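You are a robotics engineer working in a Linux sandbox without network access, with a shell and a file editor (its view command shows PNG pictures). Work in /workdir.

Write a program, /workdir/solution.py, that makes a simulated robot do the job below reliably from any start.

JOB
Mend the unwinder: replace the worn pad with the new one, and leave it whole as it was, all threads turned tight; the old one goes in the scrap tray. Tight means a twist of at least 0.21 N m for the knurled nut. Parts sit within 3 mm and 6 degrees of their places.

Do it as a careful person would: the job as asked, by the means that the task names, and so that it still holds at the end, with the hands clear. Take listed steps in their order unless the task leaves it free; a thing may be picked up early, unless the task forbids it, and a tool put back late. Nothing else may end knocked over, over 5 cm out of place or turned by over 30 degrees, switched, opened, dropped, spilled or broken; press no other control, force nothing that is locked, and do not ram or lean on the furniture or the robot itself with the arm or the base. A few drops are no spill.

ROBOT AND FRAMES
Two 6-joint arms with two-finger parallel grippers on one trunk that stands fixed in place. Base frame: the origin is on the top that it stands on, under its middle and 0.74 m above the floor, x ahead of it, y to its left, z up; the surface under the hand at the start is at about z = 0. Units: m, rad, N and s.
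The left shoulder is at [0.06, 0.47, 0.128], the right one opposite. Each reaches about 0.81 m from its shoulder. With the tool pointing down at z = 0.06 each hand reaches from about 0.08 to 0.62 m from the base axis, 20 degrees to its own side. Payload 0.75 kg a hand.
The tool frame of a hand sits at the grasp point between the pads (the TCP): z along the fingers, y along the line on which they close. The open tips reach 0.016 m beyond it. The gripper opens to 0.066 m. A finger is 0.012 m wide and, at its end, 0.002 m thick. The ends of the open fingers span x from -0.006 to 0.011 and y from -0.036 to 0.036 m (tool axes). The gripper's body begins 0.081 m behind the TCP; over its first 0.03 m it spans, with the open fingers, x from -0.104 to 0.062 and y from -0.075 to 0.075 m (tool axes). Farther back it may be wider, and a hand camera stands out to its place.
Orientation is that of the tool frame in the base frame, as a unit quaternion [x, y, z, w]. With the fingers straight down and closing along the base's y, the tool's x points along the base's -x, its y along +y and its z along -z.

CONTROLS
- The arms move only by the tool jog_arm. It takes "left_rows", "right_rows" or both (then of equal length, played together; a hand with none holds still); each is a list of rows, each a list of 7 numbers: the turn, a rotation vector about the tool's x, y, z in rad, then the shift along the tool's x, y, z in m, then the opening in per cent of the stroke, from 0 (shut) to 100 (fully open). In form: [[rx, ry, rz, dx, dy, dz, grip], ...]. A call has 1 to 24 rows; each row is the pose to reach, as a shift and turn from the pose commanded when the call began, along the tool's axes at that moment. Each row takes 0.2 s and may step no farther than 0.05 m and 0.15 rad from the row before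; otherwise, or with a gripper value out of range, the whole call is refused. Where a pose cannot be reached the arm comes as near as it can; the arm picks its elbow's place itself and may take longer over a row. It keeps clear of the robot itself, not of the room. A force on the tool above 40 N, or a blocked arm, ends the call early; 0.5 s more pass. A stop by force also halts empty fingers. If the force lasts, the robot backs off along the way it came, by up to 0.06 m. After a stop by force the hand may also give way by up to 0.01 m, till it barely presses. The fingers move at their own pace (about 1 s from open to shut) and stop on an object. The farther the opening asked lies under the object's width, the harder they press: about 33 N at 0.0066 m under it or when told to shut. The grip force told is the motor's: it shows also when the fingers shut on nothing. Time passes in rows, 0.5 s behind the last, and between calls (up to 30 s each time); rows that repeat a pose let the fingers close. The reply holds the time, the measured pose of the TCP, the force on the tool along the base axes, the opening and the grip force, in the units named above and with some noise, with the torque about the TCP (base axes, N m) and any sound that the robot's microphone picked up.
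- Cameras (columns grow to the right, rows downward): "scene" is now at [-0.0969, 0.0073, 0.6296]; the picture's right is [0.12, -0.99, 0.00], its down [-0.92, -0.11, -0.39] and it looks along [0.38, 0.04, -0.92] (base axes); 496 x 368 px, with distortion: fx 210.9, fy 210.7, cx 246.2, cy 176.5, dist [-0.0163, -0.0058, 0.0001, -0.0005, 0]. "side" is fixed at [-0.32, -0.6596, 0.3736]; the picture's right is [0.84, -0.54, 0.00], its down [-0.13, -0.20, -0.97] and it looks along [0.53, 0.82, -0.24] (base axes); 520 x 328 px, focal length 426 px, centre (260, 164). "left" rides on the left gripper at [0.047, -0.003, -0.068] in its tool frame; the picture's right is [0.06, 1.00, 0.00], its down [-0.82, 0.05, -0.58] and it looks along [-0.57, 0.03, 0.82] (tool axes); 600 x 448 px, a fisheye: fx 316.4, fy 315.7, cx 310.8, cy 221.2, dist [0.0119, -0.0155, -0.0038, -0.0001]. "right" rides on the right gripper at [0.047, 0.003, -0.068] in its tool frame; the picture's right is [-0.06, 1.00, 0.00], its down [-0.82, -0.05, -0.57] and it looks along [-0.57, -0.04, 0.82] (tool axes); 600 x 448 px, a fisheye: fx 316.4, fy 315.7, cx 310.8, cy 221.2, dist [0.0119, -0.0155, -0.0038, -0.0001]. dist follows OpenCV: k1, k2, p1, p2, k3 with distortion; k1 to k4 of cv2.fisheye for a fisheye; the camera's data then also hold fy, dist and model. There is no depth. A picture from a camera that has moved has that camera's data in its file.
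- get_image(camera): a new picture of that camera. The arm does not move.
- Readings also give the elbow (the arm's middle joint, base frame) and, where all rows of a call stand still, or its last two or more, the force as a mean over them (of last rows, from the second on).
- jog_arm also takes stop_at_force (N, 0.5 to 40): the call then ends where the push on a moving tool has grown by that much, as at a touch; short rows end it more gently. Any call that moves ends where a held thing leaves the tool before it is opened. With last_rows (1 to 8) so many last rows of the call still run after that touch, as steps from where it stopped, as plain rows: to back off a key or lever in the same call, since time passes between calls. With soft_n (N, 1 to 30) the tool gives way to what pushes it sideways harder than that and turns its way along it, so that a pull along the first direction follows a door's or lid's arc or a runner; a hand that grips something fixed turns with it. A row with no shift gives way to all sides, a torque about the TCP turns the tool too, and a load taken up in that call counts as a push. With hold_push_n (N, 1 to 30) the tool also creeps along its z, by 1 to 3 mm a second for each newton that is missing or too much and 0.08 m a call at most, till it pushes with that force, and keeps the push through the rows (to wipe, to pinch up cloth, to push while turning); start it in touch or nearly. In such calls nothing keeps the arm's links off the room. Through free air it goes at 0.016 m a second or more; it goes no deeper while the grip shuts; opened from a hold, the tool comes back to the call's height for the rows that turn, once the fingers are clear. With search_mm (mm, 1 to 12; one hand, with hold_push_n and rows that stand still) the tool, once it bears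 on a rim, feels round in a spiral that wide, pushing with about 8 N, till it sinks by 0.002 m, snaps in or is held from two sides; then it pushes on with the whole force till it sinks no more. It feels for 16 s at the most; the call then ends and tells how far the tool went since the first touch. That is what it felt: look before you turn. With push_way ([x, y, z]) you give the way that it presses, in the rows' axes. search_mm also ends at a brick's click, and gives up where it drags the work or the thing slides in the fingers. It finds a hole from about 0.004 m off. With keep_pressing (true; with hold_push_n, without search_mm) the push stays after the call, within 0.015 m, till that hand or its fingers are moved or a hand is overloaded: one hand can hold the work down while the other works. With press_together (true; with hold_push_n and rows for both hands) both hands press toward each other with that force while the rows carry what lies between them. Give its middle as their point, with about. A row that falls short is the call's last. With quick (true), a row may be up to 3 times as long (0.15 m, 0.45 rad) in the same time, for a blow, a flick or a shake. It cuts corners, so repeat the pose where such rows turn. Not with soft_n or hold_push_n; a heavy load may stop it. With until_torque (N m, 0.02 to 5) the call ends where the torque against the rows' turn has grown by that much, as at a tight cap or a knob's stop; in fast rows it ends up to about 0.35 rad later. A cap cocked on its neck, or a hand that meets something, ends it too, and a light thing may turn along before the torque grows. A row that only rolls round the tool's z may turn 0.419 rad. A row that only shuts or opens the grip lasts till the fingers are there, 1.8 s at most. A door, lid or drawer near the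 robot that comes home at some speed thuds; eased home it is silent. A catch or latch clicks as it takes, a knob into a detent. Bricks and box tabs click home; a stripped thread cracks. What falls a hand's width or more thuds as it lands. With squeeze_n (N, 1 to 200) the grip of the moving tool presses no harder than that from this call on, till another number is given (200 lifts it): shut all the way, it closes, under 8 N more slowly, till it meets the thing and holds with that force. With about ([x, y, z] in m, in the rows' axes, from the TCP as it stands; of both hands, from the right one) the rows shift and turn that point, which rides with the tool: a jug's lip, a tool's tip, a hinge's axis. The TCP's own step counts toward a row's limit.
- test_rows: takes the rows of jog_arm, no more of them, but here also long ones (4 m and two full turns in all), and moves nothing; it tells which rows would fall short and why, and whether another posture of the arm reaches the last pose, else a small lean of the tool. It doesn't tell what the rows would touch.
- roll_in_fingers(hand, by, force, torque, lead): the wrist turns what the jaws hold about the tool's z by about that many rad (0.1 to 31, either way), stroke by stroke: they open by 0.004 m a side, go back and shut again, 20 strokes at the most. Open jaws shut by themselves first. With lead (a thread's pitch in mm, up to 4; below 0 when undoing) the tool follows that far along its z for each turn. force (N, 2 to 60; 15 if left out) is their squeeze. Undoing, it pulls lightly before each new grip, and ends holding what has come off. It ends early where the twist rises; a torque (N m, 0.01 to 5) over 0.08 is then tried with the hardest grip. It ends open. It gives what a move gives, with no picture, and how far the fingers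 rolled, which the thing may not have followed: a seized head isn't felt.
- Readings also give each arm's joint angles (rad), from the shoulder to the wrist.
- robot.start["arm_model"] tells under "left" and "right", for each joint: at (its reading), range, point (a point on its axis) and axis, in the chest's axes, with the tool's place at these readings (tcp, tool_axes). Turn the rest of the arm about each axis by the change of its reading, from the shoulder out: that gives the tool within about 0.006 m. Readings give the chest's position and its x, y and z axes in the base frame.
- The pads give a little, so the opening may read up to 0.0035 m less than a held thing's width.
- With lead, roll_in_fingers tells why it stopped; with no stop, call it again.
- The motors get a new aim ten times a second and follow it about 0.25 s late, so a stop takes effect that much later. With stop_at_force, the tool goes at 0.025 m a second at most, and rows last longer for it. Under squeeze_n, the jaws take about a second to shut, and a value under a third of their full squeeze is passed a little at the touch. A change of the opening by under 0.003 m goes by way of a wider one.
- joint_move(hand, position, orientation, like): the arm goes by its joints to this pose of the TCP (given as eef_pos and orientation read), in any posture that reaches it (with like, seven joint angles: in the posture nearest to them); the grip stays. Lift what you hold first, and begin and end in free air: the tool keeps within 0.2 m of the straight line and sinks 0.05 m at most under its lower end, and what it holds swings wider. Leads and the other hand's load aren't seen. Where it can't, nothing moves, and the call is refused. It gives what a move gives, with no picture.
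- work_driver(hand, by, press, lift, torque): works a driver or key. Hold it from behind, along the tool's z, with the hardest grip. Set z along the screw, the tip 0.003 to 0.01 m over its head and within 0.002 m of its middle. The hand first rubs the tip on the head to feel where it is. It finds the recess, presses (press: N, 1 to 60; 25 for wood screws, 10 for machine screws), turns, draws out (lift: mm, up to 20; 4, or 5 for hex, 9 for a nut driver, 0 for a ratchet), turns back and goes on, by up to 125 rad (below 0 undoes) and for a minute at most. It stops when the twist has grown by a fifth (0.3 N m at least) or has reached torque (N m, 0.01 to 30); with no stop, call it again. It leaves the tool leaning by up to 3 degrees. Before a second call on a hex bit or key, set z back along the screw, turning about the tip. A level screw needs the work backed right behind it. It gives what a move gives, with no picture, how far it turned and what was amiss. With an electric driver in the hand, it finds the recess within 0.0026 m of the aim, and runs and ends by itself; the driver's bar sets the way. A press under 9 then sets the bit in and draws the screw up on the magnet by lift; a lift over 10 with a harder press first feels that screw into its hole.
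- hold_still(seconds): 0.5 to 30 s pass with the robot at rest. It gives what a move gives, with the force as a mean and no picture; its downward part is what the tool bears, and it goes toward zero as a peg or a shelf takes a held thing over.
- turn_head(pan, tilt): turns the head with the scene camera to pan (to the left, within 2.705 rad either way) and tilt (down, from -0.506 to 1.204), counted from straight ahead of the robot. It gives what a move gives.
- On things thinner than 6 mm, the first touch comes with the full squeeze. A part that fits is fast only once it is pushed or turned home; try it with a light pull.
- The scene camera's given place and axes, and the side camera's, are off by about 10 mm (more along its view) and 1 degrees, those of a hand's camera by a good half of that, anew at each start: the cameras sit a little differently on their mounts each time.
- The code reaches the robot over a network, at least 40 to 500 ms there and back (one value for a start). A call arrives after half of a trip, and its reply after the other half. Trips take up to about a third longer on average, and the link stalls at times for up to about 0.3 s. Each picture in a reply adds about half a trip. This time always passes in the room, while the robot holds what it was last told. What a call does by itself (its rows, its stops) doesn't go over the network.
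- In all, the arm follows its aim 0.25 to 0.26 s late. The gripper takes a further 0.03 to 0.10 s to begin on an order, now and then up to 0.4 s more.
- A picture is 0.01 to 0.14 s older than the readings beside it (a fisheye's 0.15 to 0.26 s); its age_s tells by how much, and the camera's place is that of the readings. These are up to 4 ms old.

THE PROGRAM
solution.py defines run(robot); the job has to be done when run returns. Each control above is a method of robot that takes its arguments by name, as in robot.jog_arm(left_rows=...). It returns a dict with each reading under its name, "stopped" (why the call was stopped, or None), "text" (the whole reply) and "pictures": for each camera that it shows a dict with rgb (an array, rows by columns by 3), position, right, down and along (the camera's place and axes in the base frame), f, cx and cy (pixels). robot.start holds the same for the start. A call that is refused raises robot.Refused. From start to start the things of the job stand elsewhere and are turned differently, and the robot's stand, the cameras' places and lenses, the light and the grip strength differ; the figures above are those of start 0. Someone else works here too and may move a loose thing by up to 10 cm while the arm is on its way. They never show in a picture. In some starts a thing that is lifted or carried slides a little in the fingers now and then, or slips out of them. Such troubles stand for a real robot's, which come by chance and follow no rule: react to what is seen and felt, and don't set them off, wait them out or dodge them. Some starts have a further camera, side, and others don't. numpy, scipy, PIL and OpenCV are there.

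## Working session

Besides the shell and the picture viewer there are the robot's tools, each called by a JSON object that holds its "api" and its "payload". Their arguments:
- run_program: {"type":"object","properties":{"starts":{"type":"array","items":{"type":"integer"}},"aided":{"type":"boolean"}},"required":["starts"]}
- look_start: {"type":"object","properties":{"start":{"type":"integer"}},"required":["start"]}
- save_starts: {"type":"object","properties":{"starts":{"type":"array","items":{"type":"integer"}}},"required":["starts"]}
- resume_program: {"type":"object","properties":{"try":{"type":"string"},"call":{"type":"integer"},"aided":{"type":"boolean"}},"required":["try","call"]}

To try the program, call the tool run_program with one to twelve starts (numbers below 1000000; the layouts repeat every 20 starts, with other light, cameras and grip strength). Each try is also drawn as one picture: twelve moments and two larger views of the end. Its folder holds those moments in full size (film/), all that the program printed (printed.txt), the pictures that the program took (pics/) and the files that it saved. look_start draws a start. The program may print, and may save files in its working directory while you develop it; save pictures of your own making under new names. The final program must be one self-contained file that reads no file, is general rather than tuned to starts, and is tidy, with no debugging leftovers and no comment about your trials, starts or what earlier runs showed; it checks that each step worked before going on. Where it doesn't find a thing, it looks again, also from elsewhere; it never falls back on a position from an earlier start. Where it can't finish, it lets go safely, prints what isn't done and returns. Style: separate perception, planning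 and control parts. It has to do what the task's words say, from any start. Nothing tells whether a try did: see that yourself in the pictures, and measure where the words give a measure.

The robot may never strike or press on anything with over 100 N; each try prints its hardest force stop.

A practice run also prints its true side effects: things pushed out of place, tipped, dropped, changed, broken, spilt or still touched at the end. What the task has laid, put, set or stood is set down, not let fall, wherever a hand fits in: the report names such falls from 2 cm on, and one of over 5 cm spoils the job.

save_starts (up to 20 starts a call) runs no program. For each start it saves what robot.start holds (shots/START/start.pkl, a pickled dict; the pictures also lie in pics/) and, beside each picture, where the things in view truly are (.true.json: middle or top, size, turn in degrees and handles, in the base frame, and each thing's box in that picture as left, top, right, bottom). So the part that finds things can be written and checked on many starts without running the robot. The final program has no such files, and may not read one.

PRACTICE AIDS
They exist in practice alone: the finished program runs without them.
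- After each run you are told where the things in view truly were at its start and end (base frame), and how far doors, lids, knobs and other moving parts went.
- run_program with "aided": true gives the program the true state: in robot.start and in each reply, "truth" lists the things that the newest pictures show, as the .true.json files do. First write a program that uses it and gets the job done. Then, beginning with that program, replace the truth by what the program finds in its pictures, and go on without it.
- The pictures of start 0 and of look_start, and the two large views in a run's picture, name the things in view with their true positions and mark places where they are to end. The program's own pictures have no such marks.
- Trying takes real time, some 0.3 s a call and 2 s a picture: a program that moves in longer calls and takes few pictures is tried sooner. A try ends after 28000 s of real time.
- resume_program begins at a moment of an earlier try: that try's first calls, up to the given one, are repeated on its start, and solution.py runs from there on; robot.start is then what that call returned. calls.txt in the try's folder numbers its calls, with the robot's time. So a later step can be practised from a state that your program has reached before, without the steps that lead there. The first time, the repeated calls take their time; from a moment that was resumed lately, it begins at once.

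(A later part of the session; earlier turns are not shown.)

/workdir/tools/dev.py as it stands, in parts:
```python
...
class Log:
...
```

```bash
cd /workdir && cat src/30_planning.py src/40_control.py
```

```text
# ============================================================== planning

def grip_pose(part, position, yaw):
    axes = tool_axes(yaw, part.pitch)
    return make_pose(position + part.hold * UP - axes @ part.fingertip, axes)


def carrying_pose(world, part, position, yaw):
    """The tool's pose that has the held part upright at the position."""
    tool = inverse(world.locals[part.name])
    return make_pose(position, turn((yaw - tool_yaw(tool)) * UP)) @ tool


def rest_pose(kinematics):
    return make_pose(kinematics.shoulder * [1, 1, 0] + [0.16, 0, 0.32], tool_axes(0))


def open_width(part):
    return min(part.width + 0.018, FULL_OPENING)


def at_height(pose, height):
    return raised(pose, height - pose[2, 3])


def along(poses, step=0.02):
    """Poses at short steps on the straight lines through the given ones."""
    return [between(start, end, share) for start, end in zip(poses, poses[1:])
            for share in np.linspace(0, 1, int(max(gap(start, end)[0], 0.1 * gap(start, end)[1]) / step) + 2)]


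class Planner:
    """Chooses hands, grips, parking places and routes."""

    LEAST_ELBOW = 0.6  # a straighter arm is hard to steer

    def __init__(self, world, table):
        self.world, self.table = world, table

    def outward(self, hand, position):
        return bearing(self.world.kinematics[hand].shoulder, position)

    def hands_by_reach(self, position):
        """Both hands, the nearer first; the left wins a near tie."""
        return sorted(HANDS, key=lambda hand: np.linalg.norm(self.world.kinematics[hand].shoulder - position)
                      + 0.04 * HANDS.index(hand))

    def reaches(self, hand, poses):
        angles = None
        for pose in poses:
            angles = self.world.kinematics[hand].solve(pose, angles)
            if angles is None or angles[2] < self.LEAST_ELBOW or angles[4] < 0.15:
                return False
        return True

    def clearance(self, hand, poses, opening, ignoring=()):
        """The least room left round the gripper and its load in these poses; below 0 it is too tight."""
        middles, radii = Fingers(opening).balls()
        for name in self.world.children(hand):
            rim = transform(self.world.locals[name], ring_samples([0, 0], self.world.shapes[name].radius, 0.002, 24)[0])
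            middles, radii = np.vstack([middles, rim]), np.r_[radii, np.full(len(rim), 0.002)]
        points, radii = np.vstack([transform(pose, middles) for pose in poses]), np.tile(radii, len(poses))
        heights = TopView.look_up(self.table.heights, points)
        room = np.minimum(np.where(heights > 0, (points[:, 2] - heights) / self.table.SLOPE, np.inf), MAST.distance(points))
        for name in {*self.world.children(None), *self.world.children("unwinder")} - set(ignoring):
            room = np.minimum(room, self.world.shapes[name].distance(transform(inverse(self.world.pose(name)), points)))
        if other(hand) not in ignoring:
            beside = transform(self.world.pose(other(hand)), self.world.shapes[other(hand)].balls()[0])
            room = np.minimum(room, cKDTree(beside).query(points, distance_upper_bound=0.06)[0] - 0.012)
        return np.min(room - radii)

    def route(self, hand, goal):
        """Poses that lead to the goal: up or down to a clear level, across, and on to the goal."""
        start, opening = self.world.pose(hand), self.world.shapes[hand].opening
        wanted = min(0.012, self.clearance(hand, [start, goal], opening)) - 0.002
        usual = max(start[2, 3], goal[2, 3])
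        for level in sorted([usual, *np.arange(0.07, 0.34, 0.015)], key=lambda level: abs(level - usual)):
            poses = [start, at_height(start, level), at_height(goal, level), goal]
            if self.reaches(hand, along(poses[1:], 0.1)) and self.clearance(hand, along(poses), opening) >= wanted:
                return poses[1:]
        raise Failure(f"the {hand} hand has no clear way to {np.round(goal[:3, 3], 3)}")

    def watch_pose(self, hand):
        """From here the hand's camera sees the whole spindle, out of the other hand's way."""
        spindle = self.world.position("unwinder")
        yaw = self.outward(hand, spindle)
        return make_pose(spindle - 0.155 * heading(yaw) + 0.16 * UP, tool_axes(yaw, 0.75))

    def overlook_poses(self, hand, position):
        """Poses from which the hand's camera sees the table round a position."""
        yaws = self.outward(hand, position) + np.array([0, 0.7, -0.7, 1.5, -1.5])
        poses = [make_pose(position * [1, 1, 0] - 0.09 * heading(yaw) + 0.17 * UP, tool_axes(yaw, 0.1)) for yaw in yaws]
        return [pose for pose in poses if self.reaches(hand, [pose]) and self.clearance(hand, [pose], FULL_OPENING) > 0]

    def _best_yaw(self, hand, position, pose_at, opening, ignoring, yaws):
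        """Of the yaws, the first with ample room on the way down to its pose, else the one with the most."""
        best, most = None, -0.001
        for yaw in yaws:
            poses = [raised(pose_at(yaw), height) for height in (0.11, 0.07, 0.04, 0.02, 0.01, 0.0)]
            room = min(self.clearance(hand, poses, opening, ignoring), 0.006)
            if room > most + 0.0005 and self.reaches(hand, poses[::5]):
                best, most = yaw, room
            if most == 0.006:
                break
        return best

    def grip_yaw(self, hand, part):
        """The tool's yaw for gripping a part where it stands, or None."""
        position = self.world.position(part.name)
        yaws = self.outward(hand, position) + np.array(sorted(np.arange(-15, 16) * 0.1, key=abs))
        return self._best_yaw(hand, position, partial(grip_pose, part, position), open_width(part),
                              [part.name, other(hand)], yaws)

    def spindle_yaw(self, hand, part):
        """The tool's yaw for moving a part along the spindle, or None."""
        position = self.world.position("unwinder") + part.seat * UP
        yaws = self.outward(hand, position) + np.array([0, 0.25, -0.25, 0.5, -0.5])
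        ends = [raised(grip_pose(part, position, yaws[0]), height) for height in (0, SPINDLE_TOP + 0.02 - part.seat)]
        if not self.reaches(hand, ends):
            return None
        ignoring = [*assembly(self.world), other(hand)]
        room = [min(self.clearance(hand, [grip_pose(part, position, yaw)], open_width(part), ignoring), 0.006) for yaw in yaws]
        return yaws[np.argmax(room)]

    def tray_yaw(self, hand):
        """The tool's yaw that lets the fingers open along the tray's length."""
        tray = self.world.pose("tray")
        outward = self.outward(hand, tray[:3, 3])
        return outward + 0.5 * wrapped(2 * (bearing([0, 0], tray[:2, 0]) - outward))

    def parking_place(self, hand, part):
        """A bare place near the spindle where the held part can be set down and gripped again."""
        world, radius = self.world, part.solid.radius
        places = np.dstack([TopView.PLACES, np.zeros(self.table.room.shape)])[::4, ::4]
        places = places[self.table.room[::4, ::4] > max(radius + 0.02, 0.045)]
        for name in set(world.children(None)) - {"unwinder", "tray"}:
            apart = 0.13 if name == NEW_PAD.name else radius + world.shapes[name].radius + 0.04
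            places = places[np.linalg.norm(places - world.position(name), axis=1) > apart]
        reach = np.linalg.norm(places[:, :2] - world.kinematics[hand].shoulder[:2], axis=1)
        cost = np.linalg.norm(places - world.position("unwinder"), axis=1) + 4 * np.maximum(np.abs(reach - 0.34) - 0.1, 0)
        for place in places[np.argsort(cost)][:300]:
            pose = carrying_pose(world, part, place, self.outward(hand, place))
            poses = [raised(pose, height) for height in (0.15, 0.1, 0.06, 0.03, 0.0)]
            if self.clearance(hand, poses, open_width(part)) > 0.012 and self.reaches(hand, poses[::4]):
                return place
        raise Failure(f"there is no free place for the {part.name}")


# =============================================================== control

ROW_TIME = 0.2
MOUNTS = {hand: make_pose([0.047, -0.0028 * side, -0.0685],
                          [[0.0597 * side, -0.8167, -0.5739], [0.9982, 0.049 * side, 0.0341 * side], [0, -0.5749, 0.8182]])
          for hand, side in zip(HANDS, (1, -1))}


class Rig:
    """The robot's calls, with every reading passed on to the world model."""

    def __init__(self, robot):
        self.robot, self.reading = robot, dict(robot.start)
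        chest = make_pose(self.reading["chest position"], np.transpose(self.reading["chest axes"]))
        self.kinematics = {hand: Kinematics(self.reading["arm_model"][hand], chest) for hand in HANDS}
        self.world = World(self.kinematics, {hand: self.angles(hand) for hand in HANDS})
        for hand in HANDS:
            self.world.put(World.CAMERAS[hand], hand, MOUNTS[hand], 0.006, 0.0055)
            self.world.read_arm(hand, self.angles(hand), self.opening(hand))
        self.arms = {hand: Arm(self, hand) for hand in HANDS}

    def angles(self, hand):
        return np.array(self.reading[f"{hand}_joint angles"])[self.kinematics[hand].joints]

    def opening(self, hand):
        return self.reading[f"{hand}_opening"]

    def call(self, control, moving, **arguments):
        """Makes a call that moves the given hand (or none)."""
        try:
            reply = getattr(self.robot, control)(**arguments)
        except self.robot.Refused as refusal:
            raise Failure(f"the robot refused {control}: {refusal}") from refusal
        self.reading.update(reply)
        for hand in HANDS:
            if hand == moving or np.abs(self.angles(hand) - self.world.angles[hand]).max() > 0.0025:
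                self.world.read_arm(hand, self.angles(hand), self.opening(hand))
        return reply

    def picture(self, camera):
        return Picture(self.robot.get_image(camera=camera)["pictures"][camera])


class Arm:
    """Moves one hand to true poses.

    A joint only starts to move once its aim has crossed a dead band of friction,
    so each aim leads its joint by that band in the direction of travel.  Small
    errors are taken out by the wrist, whose joints stick least.
    """

    DEAD_BAND = np.array([0.0065, 0.011, 0.008, 0.004, 0.002, 0.005])
    JOINT_SETS = ([3, 4, 5], [2, 3, 4, 5], [0, 3, 4, 5], [0, 2, 3, 4, 5], [0, 1, 2, 3, 4, 5])

    def __init__(self, rig, hand):
        self.rig, self.hand, self.world = rig, hand, rig.world
        self.kinematics = rig.kinematics[hand]
        self.lead = np.zeros(6)
        self.grip = 100.0

    @property
    def pose(self):
        return self.world.pose(self.hand)

    @property
    def angles(self):
        return self.world.angles[self.hand]

    @property
    def twist(self):
        """How far the wrist is rolled from its middle, anticlockwise seen from above."""
        return self.kinematics.senses[1] * self.angles[5]

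    @property
    def opening(self):
        return self.rig.opening(self.hand)

    def route(self, goals, speed):
        """Joint readings, one set for each row, along straight lines through the goals."""
        offsets = self.world.offsets[self.hand]
        start, angles, path = self.pose, self.angles + offsets, []
        for goal in goals:
            distance, angle = gap(start, goal)
            count = int(np.ceil(max(distance, 0.33 * angle) / (speed * ROW_TIME) + 1e-6))
            for share in np.arange(1, count + 1) / count:
                angles = self.kinematics.solve(between(start, goal, share), angles)
                if angles is None:
                    raise Failure(f"the {self.hand} hand cannot reach {np.round(goal[:3, 3], 3)}")
                path.append(angles - offsets)
            start = goal
        return path

    def move(self, *goals, speed=0.17, touching=False, **options):
        """Goes through the goals; gives the reason if the robot stopped on the way."""
        path = self.route(goals, speed)
        for first in range(0, len(path), 21):
            stopped = self._play(path[first:first + 21], first + 21 >= len(path), touching, options)
            if stopped:
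                return stopped
        return None

    def settle(self, goal, point=(0, 0, 0), sideways=0.0007, upward=0.0015, tries=6):
        """Corrects a nearly reached goal in free air, above all at a point of the tool."""
        allowed = np.array([0.025, 0.025, 0.04, sideways, sideways, upward])
        for _ in range(tries):
            pose, twists = self.kinematics.forward(self.angles + self.world.offsets[self.hand])
            here = transform(pose, point)
            error = np.r_[turn_vector(goal[:3, :3] @ pose[:3, :3].T), transform(goal, point) - here] / allowed
            if np.abs(error).max() < 1:
                return True
            slopes = np.vstack([twists[:3], twists[3:] + np.cross(twists[:3].T, here).T]) / allowed[:, None]
            for joints in self.JOINT_SETS:
                step = np.zeros(6)
                step[joints] = np.linalg.lstsq(slopes[:, joints], error, rcond=None)[0]
                if np.abs(error - slopes @ step).max() < 0.8:
                    break
            if self._play([self.angles + 0.8 * step], True, False, {}):
                break
        return False

    def _play(self, path, rest, touching, options):
        start = self.angles
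        place, lead, aims = start, self.lead, []
        for angles in path:
            going = np.abs(angles - place) > 0.0007
            lead = np.where(going, np.sign(angles - place) * self.DEAD_BAND, lead)
            place = np.where(going, angles, place)
            aims.append(place + lead)
        slack = lead * rest * (place != start)  # taken back at the end, or the joints would creep on
        if rest:
            aims += [aims[-1], aims[-1], aims[-1] - slack]
        origin = inverse(self.kinematics.forward(start + self.lead)[0])
        steps = [origin @ self.kinematics.forward(aim)[0] for aim in aims]
        stopped = self._jog([[*turn_vector(step[:3, :3]), *step[:3, 3]] for step in steps], **options)
        self.lead = np.zeros(6) if stopped else aims[-1] - self.angles
        if rest and not (touching or stopped):
            slid = np.clip(np.abs(self.angles - start) / 0.02, 0, 1) * (place != start)
            self.lead += slid * (lead - slack - self.lead)
        return stopped

    def _jog(self, rows, **options):
        rows = [[float(value) for value in (*row, self.grip)] for row in rows]
        return self.rig.call("jog_arm", self.hand, **{f"{self.hand}_rows": rows}, **options)["stopped"]

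    def open_to(self, width, **options):
        start = self.angles
        self.grip = float(np.clip(100 * width / FULL_OPENING, 0, 100))
        self._jog(np.zeros((3, 6)), **options)
        self.lead = self.lead - (self.angles - start)

    def roll(self, by, step=0.41, **options):
        """Turns the wrist alone, anticlockwise seen from above; gives the reason if it stopped."""
        start, count = self.angles, int(np.ceil(abs(by) / step))
        angles = by * np.r_[np.arange(1, count + 1) / count, 1]
        stopped = self._jog([[0, 0, -angle, 0, 0, 0] for angle in angles], **options)
        asked = np.r_[np.zeros(5), self.kinematics.senses[1] * by]
        self.lead = np.zeros(6) if stopped else self.lead + asked - (self.angles - start)
        return stopped
```

```bash
cd /workdir && cat src/50_job.py exp/x1.py; cat tools/build.sh tools/fake.py
```

```text
# =============================================================== the job

THREAD_PITCH = 0.00125
STROKE = 5.4  # of the wrist, when it turns the nut
CLEAR_HEIGHT = SPINDLE_TOP + 0.018  # for fingertips and loads that pass over the spindle


class Job:
    """The steps of the repair; each checks its own result."""

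    def __init__(self, robot):
        self.rig = Rig(robot)
        self.world, self.arms = self.rig.world, self.rig.arms
        self.table = self.plan = None

    # ---- looking

    def scene_picture(self, pan=0.0):
        if np.abs(np.subtract(self.rig.reading["head pan, tilt"], [pan, 1.15])).max() > 0.02 or self.table is None:
            self.rig.call("turn_head", None, pan=pan, tilt=1.15)
            self.world.forget("scene camera")
        picture = self.rig.picture("scene")
        if "scene camera" not in self.world.locals:
            self.world.put("scene camera", None, picture.told_pose, 0.017, 0.01)
            if "unwinder" in self.world.locals:
                self.world.fit(picture, "scene", assembly(self.world), 0.65)
        return picture

    def look(self, hand):
        """Takes a picture with a hand's camera and brings the hand's pose in line with the unwinder."""
        picture = self.rig.picture(hand)
        self.world.fit(picture, hand, assembly(self.world), 0.6)
        return picture

    def survey(self):
        """Calibrates the hands' cameras and finds the unwinder, the tray, the new pad and the free table."""
        for hand, arm in self.arms.items():
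            arm.move(rest_pose(arm.kinematics))
            for width in (0.02, FULL_OPENING):
                arm.open_to(width)
                self.world.fit(self.rig.picture(hand), hand, [hand])
        for pan in (0.0, 0.4, -0.4):
            picture = self.scene_picture(pan)
            if find_unwinder(self.world, picture, "scene"):
                break
        else:
            raise Failure("the unwinder was not found")
        find_tray(self.world, picture, "scene")
        find_standing(self.world, picture, "scene", NEW_PAD)
        self.plan = Planner(self.world, Table(self.world, picture))
        for hand in HANDS:
            for height in (0.06, 0.1, 0.03):
                self.travel(hand, raised(self.plan.watch_pose(hand), height))
                if find_unwinder(self.world, self.rig.picture(hand), hand):
                    break
            else:
                raise Failure(f"the {hand} hand's camera does not find the unwinder")
            self.watch(hand)
            self.look(hand)
        self.table = self.plan.table = Table(self.world, picture)

    def search_table(self, part):
        """Finds a part that stands on the table, looking farther and farther from where it was."""
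        known = part.name in self.world.locals
        near = self.world.position(part.name if known else "unwinder")
        for within in (0.14, 0.6):
            for hand in self.plan.hands_by_reach(near)[:1 if within < 0.2 else 2]:
                for pose in self.plan.overlook_poses(hand, near)[:3]:
                    self.make_way(hand, near)
                    self.travel(hand, pose)
                    if find_standing(self.world, self.rig.picture(hand), hand, part, near, within):
                        return
            if find_standing(self.world, self.scene_picture(), "scene", part, near, within):
                return
        raise Failure(f"the {part.name} was not found standing on the table")

    def follow(self, part, *cameras):
        """Checks that the part is still held, and finds where it now sits in the fingers."""
        hand = self.world.parents[part.name]
        if abs(self.arms[hand].opening - part.width) > 0.006:
            raise Mishap(f"the {part.name} has left the fingers")
        near = np.linalg.norm(self.world.position(part.name)[:2] - self.world.position("unwinder")[:2]) < 0.05
        found = [find_held(self.world, self.look(camera) if near else self.rig.picture(camera), camera, part)
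                 for camera in cameras or [hand]]
        if not any(found):
            raise Mishap(f"the {part.name} is not seen in the fingers")

    # ---- moving

    def travel(self, hand, goal):
        stopped = self.arms[hand].move(*self.plan.route(hand, goal))
        if stopped:
            raise Mishap(f"the {hand} hand was stopped on its way: {stopped}")

    def watch(self, hand):
        pose = self.plan.watch_pose(hand)
        if gap(self.arms[hand].pose, pose)[0] > 0.02:
            if self.arms[hand].opening < 0.06:
                self.arms[hand].open_to(FULL_OPENING)
            self.travel(hand, pose)

    def make_way(self, hand, position):
        """Takes the other hand away from a place where this one is to work."""
        idle = other(hand)
        if np.linalg.norm((self.arms[idle].pose[:3, 3] - position)[:2]) < 0.22:
            self.travel(idle, rest_pose(self.arms[idle].kinematics))

    def rise(self, hand, height, speed=0.06):
        """Lifts the fingertips straight up to a height."""
        arm = self.arms[hand]
        if arm.pose[2, 3] - Fingers.REACH < height - 0.004:
            arm.move(at_height(arm.pose, height + Fingers.REACH), speed=speed)

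    def on_axis(self, part, height, yaw, offset=(0, 0, 0)):
        return carrying_pose(self.world, part, self.world.position("unwinder") + offset + height * UP, yaw)

    def height_of(self, part):
        return self.world.position(part.name)[2]

    def off_axis(self, part):
        return np.linalg.norm((self.world.position(part.name) - self.world.position("unwinder"))[:2])

    # ---- gripping

    def reach_round(self, hand, part, yaw, find):
        """Brings the open fingers down round a part from just above it; find looks for it anew."""
        arm = self.arms[hand]
        above = part.solid.height - part.hold + 0.008

        def grip():
            return grip_pose(part, self.world.position(part.name), yaw)

        arm.move(raised(grip(), above + 0.006), speed=0.07)
        find()
        arm.settle(raised(grip(), above), part.fingertip, 0.0012, 0.003, tries=3)
        arm.move(raised(grip(), 0.002), speed=0.03)
        find()
        arm.settle(grip(), part.fingertip, 0.001)

    def close_on(self, hand, part, **options):
        arm = self.arms[hand]
        arm.open_to(0, **options)
        if not -0.0045 < arm.opening - part.width < 0.0015:
            raise Mishap(f"the fingers did not close on the {part.name}")

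    def attach(self, hand, part):
        """From here on the part is taken to move with the hand, midway between the fingers."""
        local = inverse(self.world.pose(hand)) @ self.world.pose(part.name)
        local[1, 3] = 0
        self.world.put(part.name, hand, local, [0.02, 0.02, 0], 0.0012)

    def pick_up(self, part):
        """Lifts a part off the table with a hand that also reaches the spindle."""
        for _ in range(3):
            if part.name not in self.world.locals:
                self.search_table(part)
            position = self.world.position(part.name)
            choices = [(hand, self.plan.grip_yaw(hand, part)) for hand in self.plan.hands_by_reach(position)
                       if self.plan.spindle_yaw(hand, part) is not None]
            hand, yaw = next((choice for choice in choices if choice[1] is not None), (None, None))
            if hand is None:
                raise Failure(f"no hand can get at the {part.name}")

            def find():
                if not find_standing(self.world, self.rig.picture(hand), hand, part, position, 0.025):
                    raise Mishap(f"the {part.name} is no longer where it was")

            self.make_way(hand, position)
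            self.arms[hand].open_to(open_width(part))
            self.travel(hand, raised(grip_pose(part, position, yaw), 0.075))
            if not find_standing(self.world, self.rig.picture(hand), hand, part, position, 0.14):
                self.search_table(part)
            elif np.linalg.norm(self.world.position(part.name) - position) < 0.012:
                break
        else:
            raise Mishap(f"the {part.name} is not where it seemed to be")
        self.reach_round(hand, part, self.plan.grip_yaw(hand, part) or yaw, find)
        self.close_on(hand, part)
        self.attach(hand, part)
        self.arms[hand].move(raised(self.arms[hand].pose, 0.025), speed=0.04)
        self.follow(part)

    def reach_for_top(self, hand, part):
        """Puts the open fingers round the topmost part on the spindle; gives the tool's yaw."""
        yaw = self.plan.spindle_yaw(hand, part)
        if yaw is None:
            raise Failure(f"the {hand} hand cannot reach the spindle")
        self.watch(other(hand))
        self.arms[hand].open_to(open_width(part))
        grip = grip_pose(part, self.world.position(part.name), yaw)
        self.travel(hand, at_height(grip, CLEAR_HEIGHT + 0.01 + Fingers.REACH))
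        self.look(hand)
        self.reach_round(hand, part, yaw, partial(self.look, hand))
        return yaw

    def draw_off(self, hand, part):
        """Takes the topmost part off the spindle."""
        yaw = self.reach_for_top(hand, part)
        if part is NUT:
            self.unscrew(hand)
        else:
            self.close_on(hand, part)
            self.attach(hand, part)
        self.lift_clear(part, yaw)

    def lift_clear(self, part, yaw):
        hand = self.world.parents[part.name]
        for _ in range(3):
            if self.arms[hand].move(self.on_axis(part, CLEAR_HEIGHT, yaw), speed=0.03, touching=True):
                raise Mishap(f"the {part.name} sticks on the spindle")
            self.follow(part, hand, other(hand))
            if self.height_of(part) > SPINDLE_TOP + 0.009:
                return
        raise Mishap(f"the {part.name} does not come clear of the spindle")

    # ---- setting down

    def lower_onto(self, part, position, yaw):
        """Lowers the held part until it bears on what is at the position."""
        arm = self.arms[self.world.parents[part.name]]
        for depth in (0.002, 0.004, 0.006):
            arm.move(carrying_pose(self.world, part, position - depth * UP, yaw), speed=0.02, touching=True)
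            if self.height_of(part) < position[2] + 0.0012:
                break

    def set_down(self, part, position, yaw):
        """Stands the held part at a position on the table or in the tray, and lets go."""
        hand = self.world.parents[part.name]
        arm = self.arms[hand]
        self.travel(hand, carrying_pose(self.world, part, position + 0.04 * UP, yaw))
        self.follow(part)
        arm.move(carrying_pose(self.world, part, position + 0.012 * UP, yaw), speed=0.05)
        self.lower_onto(part, position, yaw)
        place = self.world.position(part.name) * [1, 1, 0] + position[2] * UP
        arm.open_to(min(part.width + 0.012, FULL_OPENING))
        stand(self.world, part.name, place, 0.003)
        self.rise(hand, 0.075)
        if not best_fit(self.world, self.rig.picture(hand), hand, [lambda: [part.name]], 0.55):
            raise Mishap(f"the {part.name} does not stand where it was set down")

    def park(self, part):
        hand = self.world.parents[part.name]
        self.table.update(self.world, self.scene_picture())
        place = self.plan.parking_place(hand, part)
        self.set_down(part, place, self.plan.outward(hand, place))

    def scrap(self, part):
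        hand = self.world.parents[part.name]
        find_tray(self.world, self.scene_picture(), "scene")
        yaw = self.plan.tray_yaw(hand)
        self.travel(hand, carrying_pose(self.world, part, self.world.position("tray") - 0.06 * heading(yaw) + 0.11 * UP, yaw))
        find_tray(self.world, self.rig.picture(hand), hand)
        self.set_down(part, self.world.position("tray") + TRAY_FLOOR * UP, self.plan.tray_yaw(hand))

    def start_on_spindle(self, part):
        """Brings the held part's bore over the end that it goes on, and a little way down; gives the tool's yaw."""
        hand = self.world.parents[part.name]
        arm, yaw = self.arms[hand], self.plan.spindle_yaw(hand, part)
        self.watch(other(hand))
        self.travel(hand, self.on_axis(part, CLEAR_HEIGHT + 0.005, yaw))
        self.follow(part, hand, other(hand))
        arm.move(self.on_axis(part, SPINDLE_TOP + 0.01, yaw), speed=0.04)
        if part.entry < SPINDLE_TOP:
            arm.settle(self.on_axis(part, SPINDLE_TOP + 0.008, yaw), part.fingertip, 0.003, 0.004)
            arm.move(self.on_axis(part, part.entry + 0.012, yaw), speed=0.04)
        offsets = [0 * UP] * 3 + [size * heading(2.4 * step) for step, size in enumerate(np.linspace(0.0007, 0.002, 9))]
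        for offset in offsets:
            for cameras in ((other(hand), hand), ()):
                arm.settle(self.on_axis(part, part.entry + 0.006, yaw, offset), self.world.locals[part.name][:3, 3],
                           0.0015 if cameras else 0.0006, 0.002)
                if cameras:
                    self.follow(part, *cameras)
            arm.move(self.on_axis(part, part.entry - 0.007, yaw, offset), speed=0.02, touching=True)
            self.follow(part, other(hand))
            if self.height_of(part) < part.entry - 0.0022 and self.off_axis(part) < 0.0025:
                return yaw
            arm.move(self.on_axis(part, part.entry + 0.007, yaw), speed=0.03, touching=True)
        raise Mishap(f"the {part.name} does not go on the spindle")

    def slide_home(self, part, yaw):
        """Carries a part down the spindle to its seat and lets go."""
        hand = self.world.parents[part.name]
        arm = self.arms[hand]
        if arm.move(self.on_axis(part, part.seat + 0.006, yaw), speed=0.025, touching=True, stop_at_force=25):
            raise Mishap(f"the {part.name} sticks on the spindle")
        self.follow(part, other(hand))
        self.lower_onto(part, self.world.position("unwinder") + part.seat * UP, yaw)
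        arm.open_to(min(part.width + 0.012, FULL_OPENING))
        seat(self.world, part)
        self.rise(hand, CLEAR_HEIGHT + 0.005)
        if not self.is_seated(part, other(hand)):
            raise Mishap(f"the {part.name} does not sit in its place")

    def is_seated(self, part, camera):
        found = find_on_spindle(self.world, self.look(camera), camera, part, part.seat)
        return found and abs(self.height_of(part) - part.seat) < 0.002 and lean(self.world.pose(part.name)) < 0.07

    # ---- the nut

    def grip_nut(self, hand, twist, **options):
        """Winds the open hand to a twist and closes it on the nut."""
        arm = self.arms[hand]
        arm.roll(twist - arm.twist)
        arm.settle(grip_pose(NUT, self.world.position(NUT.name), tool_yaw(arm.pose)), NUT.fingertip, 0.001, 0.002, tries=4)
        self.close_on(hand, NUT, **options)

    def release_nut(self, hand, turned):
        """Lets go of the nut and measures its height on the thread."""
        expected = self.height_of(NUT) + THREAD_PITCH * turned / (2 * np.pi)
        self.arms[hand].open_to(NUT.width + 0.011)
        self.world.put(NUT.name, "unwinder", make_pose(max(expected, NUT.seat) * UP), 0.003, [0.0003, 0.0003, 0.001])
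        self.world.fit(self.look(other(hand)), other(hand), [NUT.name])

    def comes_along(self, hand):
        """Pulls lightly at what the hand grips, and tells whether it follows."""
        arm = self.arms[hand]
        start = arm.pose
        arm.move(raised(start, 0.008), speed=0.02, touching=True)
        if arm.pose[2, 3] > start[2, 3] + 0.003:
            return True
        arm.move(raised(arm.pose, -0.001), speed=0.02, touching=True)
        return False

    def unscrew(self, hand):
        """Turns the nut off its thread, and ends holding it."""
        arm = self.arms[hand]
        for _ in range(16):
            self.grip_nut(hand, -STROKE / 2)
            local = inverse(arm.pose) @ self.world.pose(NUT.name)
            if arm.roll(STROKE):
                raise Mishap("the nut does not turn")
            if self.height_of(NUT) > SPINDLE_TOP - 0.0075 and self.comes_along(hand):
                self.world.put(NUT.name, hand, local, [0.02, 0.02, 0], 0.0012)
                arm.move(self.on_axis(NUT, SPINDLE_TOP + 0.008, tool_yaw(arm.pose)), speed=0.03, touching=True)
                arm.roll(-arm.twist)
                return
            self.release_nut(hand, STROKE)
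        raise Failure("the nut does not come off")

    def screw_on(self, hand):
        raise Failure("not written")

    # ---- the steps

    def take_off(self, part, put_away):
        hand = self.plan.hands_by_reach(self.world.position("tray" if part is WORN_PAD else "unwinder"))[0]
        self.draw_off(hand, part)
        put_away(part)

    def put_on(self, part):
        self.pick_up(part)
        yaw = self.start_on_spindle(part)
        if part is NUT:
            self.screw_on(self.world.parents[part.name])
        else:
            self.slide_home(part, yaw)

    def withdraw(self):
        for hand, arm in self.arms.items():
            self.travel(hand, rest_pose(arm.kinematics))


def run(robot):
    job = Job(robot)
    job.survey()
    for part in reversed(STACK):
        job.take_off(part, job.park)
    job.take_off(WORN_PAD, job.scrap)
    for part in (NEW_PAD, *STACK):
        job.put_on(part)
    job.withdraw()

def _screw_on(self, hand):
    arm=self.arms[hand]; w=self.world; R=self.rig
    def note(tag): trace('NUT',tag,'est',mm(w.position('nut')),'twist',round(arm.twist,3),'lead',mm(arm.lead[5]),'Mz',R.reading[hand+'_moment'][2],'grip',R.reading[hand+'_grip_force'],{k:_TRUTH.get('knurled nut',{}).get(k) for k in ('centre','yaw','tilt')})
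    note('start'); arm.roll(-STROKE/2-arm.twist,step=0.2); self.follow(NUT,other(hand)); note('first')
    for k in range(4):
        if not self.comes_along(hand): break
        note('free'); arm.move(self.on_axis(NUT,SPINDLE_TOP-0.002,tool_yaw(arm.pose)),speed=0.02,touching=True); arm.roll(STROKE/2-arm.twist)
        arm.move(self.on_axis(NUT,SPINDLE_TOP-0.008,tool_yaw(arm.pose)),speed=0.02,touching=True); note('down'); arm.roll(-STROKE,step=0.3); self.follow(NUT,other(hand)); note('turned')
    self.release_nut(hand,0); note('released')
    for k in range(12):
        self.grip_nut(hand,STROKE/2,squeeze_n=8); t=arm.twist; st=arm.roll(-STROKE,until_torque=0.12); note('stroke'); self.release_nut(hand,arm.twist-t); note('rel')
        if st: break
    self.grip_nut(hand,1.0,squeeze_n=200)
    for k in range(40):
        arm.roll(-0.025); note('step')
        if k%8==7: self.look(other(hand)); note('seen')
    self.release_nut(hand,0); self.rise(hand,0.16)
Job.screw_on=_screw_on
#!/bin/bash
# build.sh exp/e4.py | dev | final
cd /workdir
case $1 in
 final) cat src/*.py > solution.py;;
 dev) cat src/*.py $2 tools/shim.py > solution.py;;
 *) cat $(ls src/*.py | grep -v 50_) $1 tools/shim.py > solution.py;;
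esac
python3 -c "import ast;ast.parse(open('solution.py').read())"
# dry run of the planning with an ideal robot and no pictures: fake.py starts...
import sys; sys.path.insert(0,'/workdir/tools')
from dev import *
import time,traceback
def dry(i,verbose=False):
    st=pickle.load(open(f'/workdir/shots/{i}/start.pkl','rb')); rig=Rig(types.SimpleNamespace(start=st)); w=rig.world; p=Picture(st['pictures']['scene'])
    w.put('scene camera',None,p.told_pose,0.017,0.01); find_unwinder(w,p,'scene'); find_tray(w,p,'scene'); find_standing(w,p,'scene',NEW_PAD)
    tb=Table(w,p); P=Planner(w,tb); out=[]; t0=time.time()
    def jump(h,pose,op=None): w.angles[h]=w.kinematics[h].solve(pose); w.shapes[h]=Fingers(op or w.shapes[h].opening)
    def go(h,pose,op=None):
        if op: w.shapes[h]=Fingers(op)
        r=P.route(h,pose); jump(h,pose); return r
    for h in HANDS: w.offsets[h]*=0; jump(h,rest_pose(w.kinematics[h]))
    for h in HANDS: go(h,raised(P.watch_pose(h),.06)); go(h,P.watch_pose(h))
    S=w.position('unwinder')
    for part in (*STACK[::-1],WORN_PAD):
        h=P.hands_by_reach(w.position('tray' if part is WORN_PAD else 'unwinder'))[0]; y=P.spindle_yaw(h,part); go(other(h),P.watch_pose(other(h)),.066)
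        g=grip_pose(part,w.position(part.name),y); go(h,at_height(g,CLEAR_HEIGHT+.026),open_width(part))
        w.put(part.name,h,inverse(g)@w.pose(part.name),0,0); jump(h,carrying_pose(w,part,S+CLEAR_HEIGHT*UP,y),part.width)
        if part is WORN_PAD: pl=w.position('tray'); yy=P.tray_yaw(h); go(h,carrying_pose(w,part,pl-.06*heading(yy)+.11*UP,yy))
        else: pl=P.parking_place(h,part); yy=P.outward(h,pl)
        g=carrying_pose(w,part,pl+.04*UP,yy); go(h,g); stand(w,part.name,pl,.003); jump(h,at_height(g,.091))
        out.append(f"{h[0]}{np.round(pl[:2]*100).astype(int)}{int(np.degrees(y-P.outward(h,S))) or ''}")
    for part in (NEW_PAD,*STACK):
        pos=w.position(part.name); ch=[(h,P.grip_yaw(h,part)) for h in P.hands_by_reach(pos) if P.spindle_yaw(h,part) is not None]; h,y=next(c for c in ch if c[1] is not None)
        if np.linalg.norm((w.position(other(h))-pos)[:2])<.22: go(other(h),rest_pose(w.kinematics[other(h)]))
        g=grip_pose(part,pos,y); go(h,raised(g,.075),open_width(part)); out.append(f"{h[0]}{int(np.degrees(y-P.outward(h,pos)))}")
        w.put(part.name,h,inverse(g)@w.pose(part.name),0,0); jump(h,raised(g,.025),part.width); go(other(h),P.watch_pose(other(h)),.066)
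        g=carrying_pose(w,part,S+(CLEAR_HEIGHT+.005)*UP,P.spindle_yaw(h,part)); go(h,g); seat(w,part); jump(h,at_height(g,CLEAR_HEIGHT+.021))
    for h in HANDS: go(h,rest_pose(w.kinematics[h]))
    print(i,*out,round(time.time()-t0,1),flush=True)
for i in map(int,sys.argv[1:]):
    try: dry(i)
    except Exception as e: print(i,'FAIL',repr(e),traceback.extract_tb(e.__traceback__)[1].lineno)
```

```bash
cd /workdir && cat tools/shim.py tools/dev.py tools/show.py; ls runs; ls runs/007_start4 | head -30
```

```text
# ------------------------------------------------------------ development shim
import pickle as _pickle, copy as _copy, time as _time
_LOG = {'fits': [], 'pics': [], 'calls': []}
_out = open('trace.txt', 'w', buffering=1)
def trace(*a): print(*a, file=_out)
def mm(v): return np.round(np.asarray(v) * 1000, 1).tolist()
def deg(v): return np.round(np.degrees(v), 1).tolist()
_TRUTH = {}
_TN = {'nut': 'knurled nut', 'sleeve': 'spacer sleeve', 'flange': 'top flange', 'roll': 'sticker roll', 'platter': 'spool platter', 'worn pad': 'worn pad', 'new pad': 'new pad', 'tray': 'scrap tray'}
def _truth(rep):
    _TRUTH.clear()
    for t in rep.get('truth', []): _TRUTH[t['name']] = t
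def truth(n):
    t = _TRUTH.get(_TN.get(n, n)); return None if t is None else (mm(t['centre']), t['tilt'])
_call0 = Rig.call
def _call(self, control, moving, **a):
    rep = _call0(self, control, moving, **a); _truth(rep)
    _LOG['calls'].append((control, moving, a, {k: v for k, v in rep.items() if k not in ('pictures',)}))
    s = f"#{len(_LOG['calls']) + len(_LOG['pics'])} t={rep['t']} {control.replace('jog_arm', '')} {moving} " + ' '.join(str(len(v)) if k.endswith('rows') else f'{k}={v}' for k, v in a.items())
    if moving:
        P = self.world.pose(moving); s += f" at {mm(P[:3,3])} yaw {deg(tool_yaw(P))} lean {deg(np.pi - lean(P))} open {mm(self.opening(moving))} F {rep[moving + '_wrist_force']}"
    if rep['stopped']: s += ' STOPPED ' + rep['stopped']
    known = ('left_', 'right_', 'chest', 'head', 't:', 'right joints', 'left joints', 'stopped', 'stops so far')
    extra = [l for l in rep['text'].split('\n') if not l.startswith(known)]
    trace(s, *extra); return rep
Rig.call = _call
def _picture(self, camera):
    rep = self.robot.get_image(camera=camera); _truth(rep); shot = rep['pictures'][camera]
    p = Picture(shot); p.index = len(_LOG['pics']); _LOG['pics'].append({**shot, 'rgb': cv2.imencode('.png', shot['rgb'])[1], 'camera': camera, 'truth': rep.get('truth')})
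    trace(f"#{len(_LOG['calls']) + len(_LOG['pics'])} picture p{p.index} {camera}"); return p
Rig.picture = _picture
_fit0 = World.fit
def _snapshot(w):
    s = w.state(); return dict(state=s[:3] + (s[3].astype(np.float32),), angles=dict(w.angles), openings={h: w.shapes[h].opening for h in HANDS})
def _fit(self, picture, camera, names, *a, **k):
    before = _snapshot(self); cam = self.CAMERAS[camera]; rel0 = inverse(self.pose(cam)) @ self.pose(names[-1]); p0 = self.pose(names[-1])
    share = _fit0(self, picture, camera, names, *a, **k)
    rel1 = inverse(self.pose(cam)) @ self.pose(names[-1]); after = _snapshot(self); after['state'] = after['state'][:3] + (None,)
    _LOG['fits'].append(dict(pic=getattr(picture, 'index', None), camera=camera, names=list(names), before=before, after=after, share=share, a=a, k=k))
    d, r = gap(rel0, rel1); n = names[-1]; P = self.pose(n)
    s = f"    f{len(_LOG['fits']) - 1} p{getattr(picture, 'index', None)} {camera} {names[0]}{'+' * (len(names) - 1)} share {share:.2f} moved {mm(d)} {deg(r)}"
    if len(names) == 1 and n in _TN: s += f" mid {mm(transform(P, [0, 0, 0.0125 if n == 'tray' else self.shapes[n].height / 2]))} tilt {deg(P[:2, 2])} true {truth(n)}"
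    trace(s); return share
World.fit = _fit
def _wrap(name):
    f = getattr(Job, name)
    def g(self, *a, **k):
        trace('==', name, *[getattr(x, 'name', x if isinstance(x, str) else '') for x in a]); return f(self, *a, **k)
    setattr(Job, name, g)
if 'Job' in globals():
    for _n in ('survey', 'search_table', 'pick_up', 'draw_off', 'unscrew', 'park', 'scrap', 'start_on_spindle', 'slide_home', 'screw_on', 'withdraw', 'recover', 'tighten', 'inspect'):
        if hasattr(Job, _n): _wrap(_n)
_init0 = Failure.__init__
def _finit(self, *a): trace('!!', type(self).__name__, *a); _init0(self, *a)
Failure.__init__ = _finit
_run0 = run
def run(robot):
    _LOG['start'] = {k: v for k, v in robot.start.items() if k != 'pictures'}; _truth(robot.start)
    try: _run0(robot)
    finally:
        _pickle.dump(_LOG, open('log.pkl', 'wb')); _out.flush()
import sys,glob,pickle,types,numpy as np,cv2
np.set_printoptions(suppress=True,linewidth=200)
M=types.ModuleType('sol'); sys.modules['sol']=M
exec(compile(''.join(open(f).read() for f in sorted(glob.glob('/workdir/src/*.py'))),'sol','exec'),M.__dict__)
globals().update({k:v for k,v in M.__dict__.items() if not k.startswith('__')})
def mm(v): return np.round(np.asarray(v)*1000,1).tolist()
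def deg(v): return np.round(np.degrees(v),1).tolist()
class Log:
    def __init__(s,run):
        s.L=pickle.load(open(f'/workdir/runs/{run}/log.pkl','rb')); s.fits=s.L['fits']
        s.rig=Rig(types.SimpleNamespace(start=s.L['start'])); s.w=s.rig.world
    def pic(s,i):
        p=s.L['pics'][i]; return Picture({**p,'rgb':cv2.imdecode(p['rgb'],1)})
    def load(s,i,when='before'):
        f=s.fits[i]; b=f[when]; st=b['state']; s.w.restore(st[:3]+((st[3] if st[3] is not None else f['before']['state'][3]).astype(float),)); s.w.angles=dict(b['angles'])
        for h in HANDS: s.w.shapes[h]=Fingers(b['openings'][h])
        return f,s.pic(f['pic'])
def overlay(w,pic,camera,names,z=2,box=None,label='',gamma=0.8,dots=True):
    im=cv2.resize((255*(pic.rgb/255)**gamma).astype(np.uint8),None,fx=z,fy=z,interpolation=cv2.INTER_CUBIC); e=w.edges(pic,camera,names); c=np.array([300,200])
    if e is not None:
        off,con=pic.nearest_edges(e.pixels,e.normals,1.0); c=(e.pixels.min(0)+e.pixels.max(0))/2
        for u,ok in zip(e.pixels,(abs(off)<1)&(con>3)):
            if dots: cv2.circle(im,(int(((u[0]+.5)*z-.5)*16),int(((u[1]+.5)*z-.5)*16)),16,(0,255,0) if ok else (255,0,255),-1,cv2.LINE_AA,4)
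    if box: im=cv2.getRectSubPix(im,box,(float(int(c[0]*z)),float(int(c[1]*z))))
    cv2.putText(im,label,(4,14),0,0.5,(255,255,0),1); return im
def sheet(ims,cols,f='/workdir/view/a.png'):
    ims=list(ims)
    while len(ims)%cols: ims.append(np.zeros_like(ims[0]))
    cv2.imwrite(f,np.vstack([np.hstack(ims[i:i+cols]) for i in range(0,len(ims),cols)])[...,::-1])
# show.py run zoom w h cols f12 f13 p4 ...
import sys; sys.path.insert(0,'/workdir/tools')
from dev import *
L=Log(sys.argv[1]); z=float(sys.argv[2]); box=(int(sys.argv[3]),int(sys.argv[4])); ims=[]
for a in sys.argv[6:]:
    i=int(a[1:])
    if a[0]=='p':
        im=L.pic(i).rgb; k=min(box[0]/im.shape[1],box[1]/im.shape[0]); r=cv2.resize(im,None,fx=k,fy=k,interpolation=cv2.INTER_AREA if k<1 else cv2.INTER_CUBIC); im=np.zeros((box[1],box[0],3),np.uint8); im[:r.shape[0],:r.shape[1]]=r[:box[1],:box[0]]
        cv2.putText(im,a,(4,14),0,0.5,(255,255,0),1); ims.append(im); continue
    f,pic=L.load(i,'before' if a[0] in'br' else 'after'); sh=f['share']
    if a[0]=='r': sh=L.w.fit(pic,f['camera'],f['names'],0.01)
    ims.append(overlay(L.w,pic,f['camera'],f['names'],z,box,f"{a} {f['camera']} {f['names'][-1]} {sh:.2f}",dots=a[0]!='c'))
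sheet(ims,int(sys.argv[5]))
002_start9
003_start9
004_start0
004_start3
004_start4
005_start15
005_start4
006_start4
007_start4
008_start4
008_start9
009_start29
009_start4
calls.txt
film
film.png
log.pkl
pics
printed.txt
solution.py
trace.txt
```

View /workdir/start0/pics/000_scene.png

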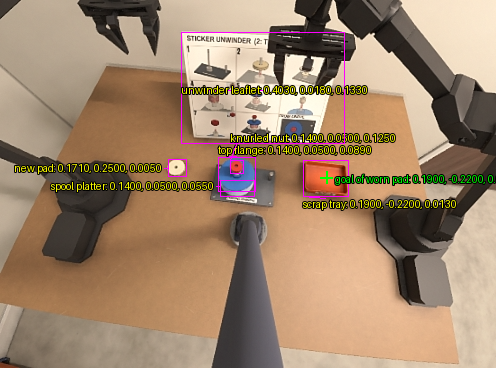

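```bash
cd /workdir && ls view pics | head -60; python3 -c "
import cv2,glob
for i in (4,14,16,6,15,2):
    print(i, glob.glob(f'shots/{i}/pics/*png'))
"
```

```text
pics:

view:
a.png
b.png
ba.pkl
baf.pkl
scenes0.png
scenes1.png
4 ['shots/4/pics/000_scene.png', 'shots/4/pics/000_left.png', 'shots/4/pics/000_right.png', 'shots/4/pics/000_side.png']
14 ['shots/14/pics/000_scene.png', 'shots/14/pics/000_left.png', 'shots/14/pics/000_right.png', 'shots/14/pics/000_side.png']
16 ['shots/16/pics/000_scene.png', 'shots/16/pics/000_left.png', 'shots/16/pics/000_right.png', 'shots/16/pics/000_side.png']
6 ['shots/6/pics/000_scene.png', 'shots/6/pics/000_left.png', 'shots/6/pics/000_right.png', 'shots/6/pics/000_side.png']
15 ['shots/15/pics/000_scene.png', 'shots/15/pics/000_left.png', 'shots/15/pics/000_right.png', 'shots/15/pics/000_side.png']
2 ['shots/2/pics/000_scene.png', 'shots/2/pics/000_left.png', 'shots/2/pics/000_right.png', 'shots/2/pics/000_side.png']
```

```bash
cd /workdir && python3 -c "
import sys; sys.path.insert(0,'tools')
from dev import *
L=Log('007_start4'); print(len(L.L['pics'])); print([(i,p['camera']) for i,p in enumerate(L.L['pics'])][:14])
"; python3 tools/show.py 007_start4 1 600 448 3 p4 p5 p6 p7 p8 p9
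```

```text
82
[(0, 'left'), (1, 'left'), (2, 'right'), (3, 'right'), (4, 'right'), (5, 'left'), (6, 'left'), (7, 'left'), (8, 'left'), (9, 'left'), (10, 'right'), (11, 'right'), (12, 'right'), (13, 'right')]
```

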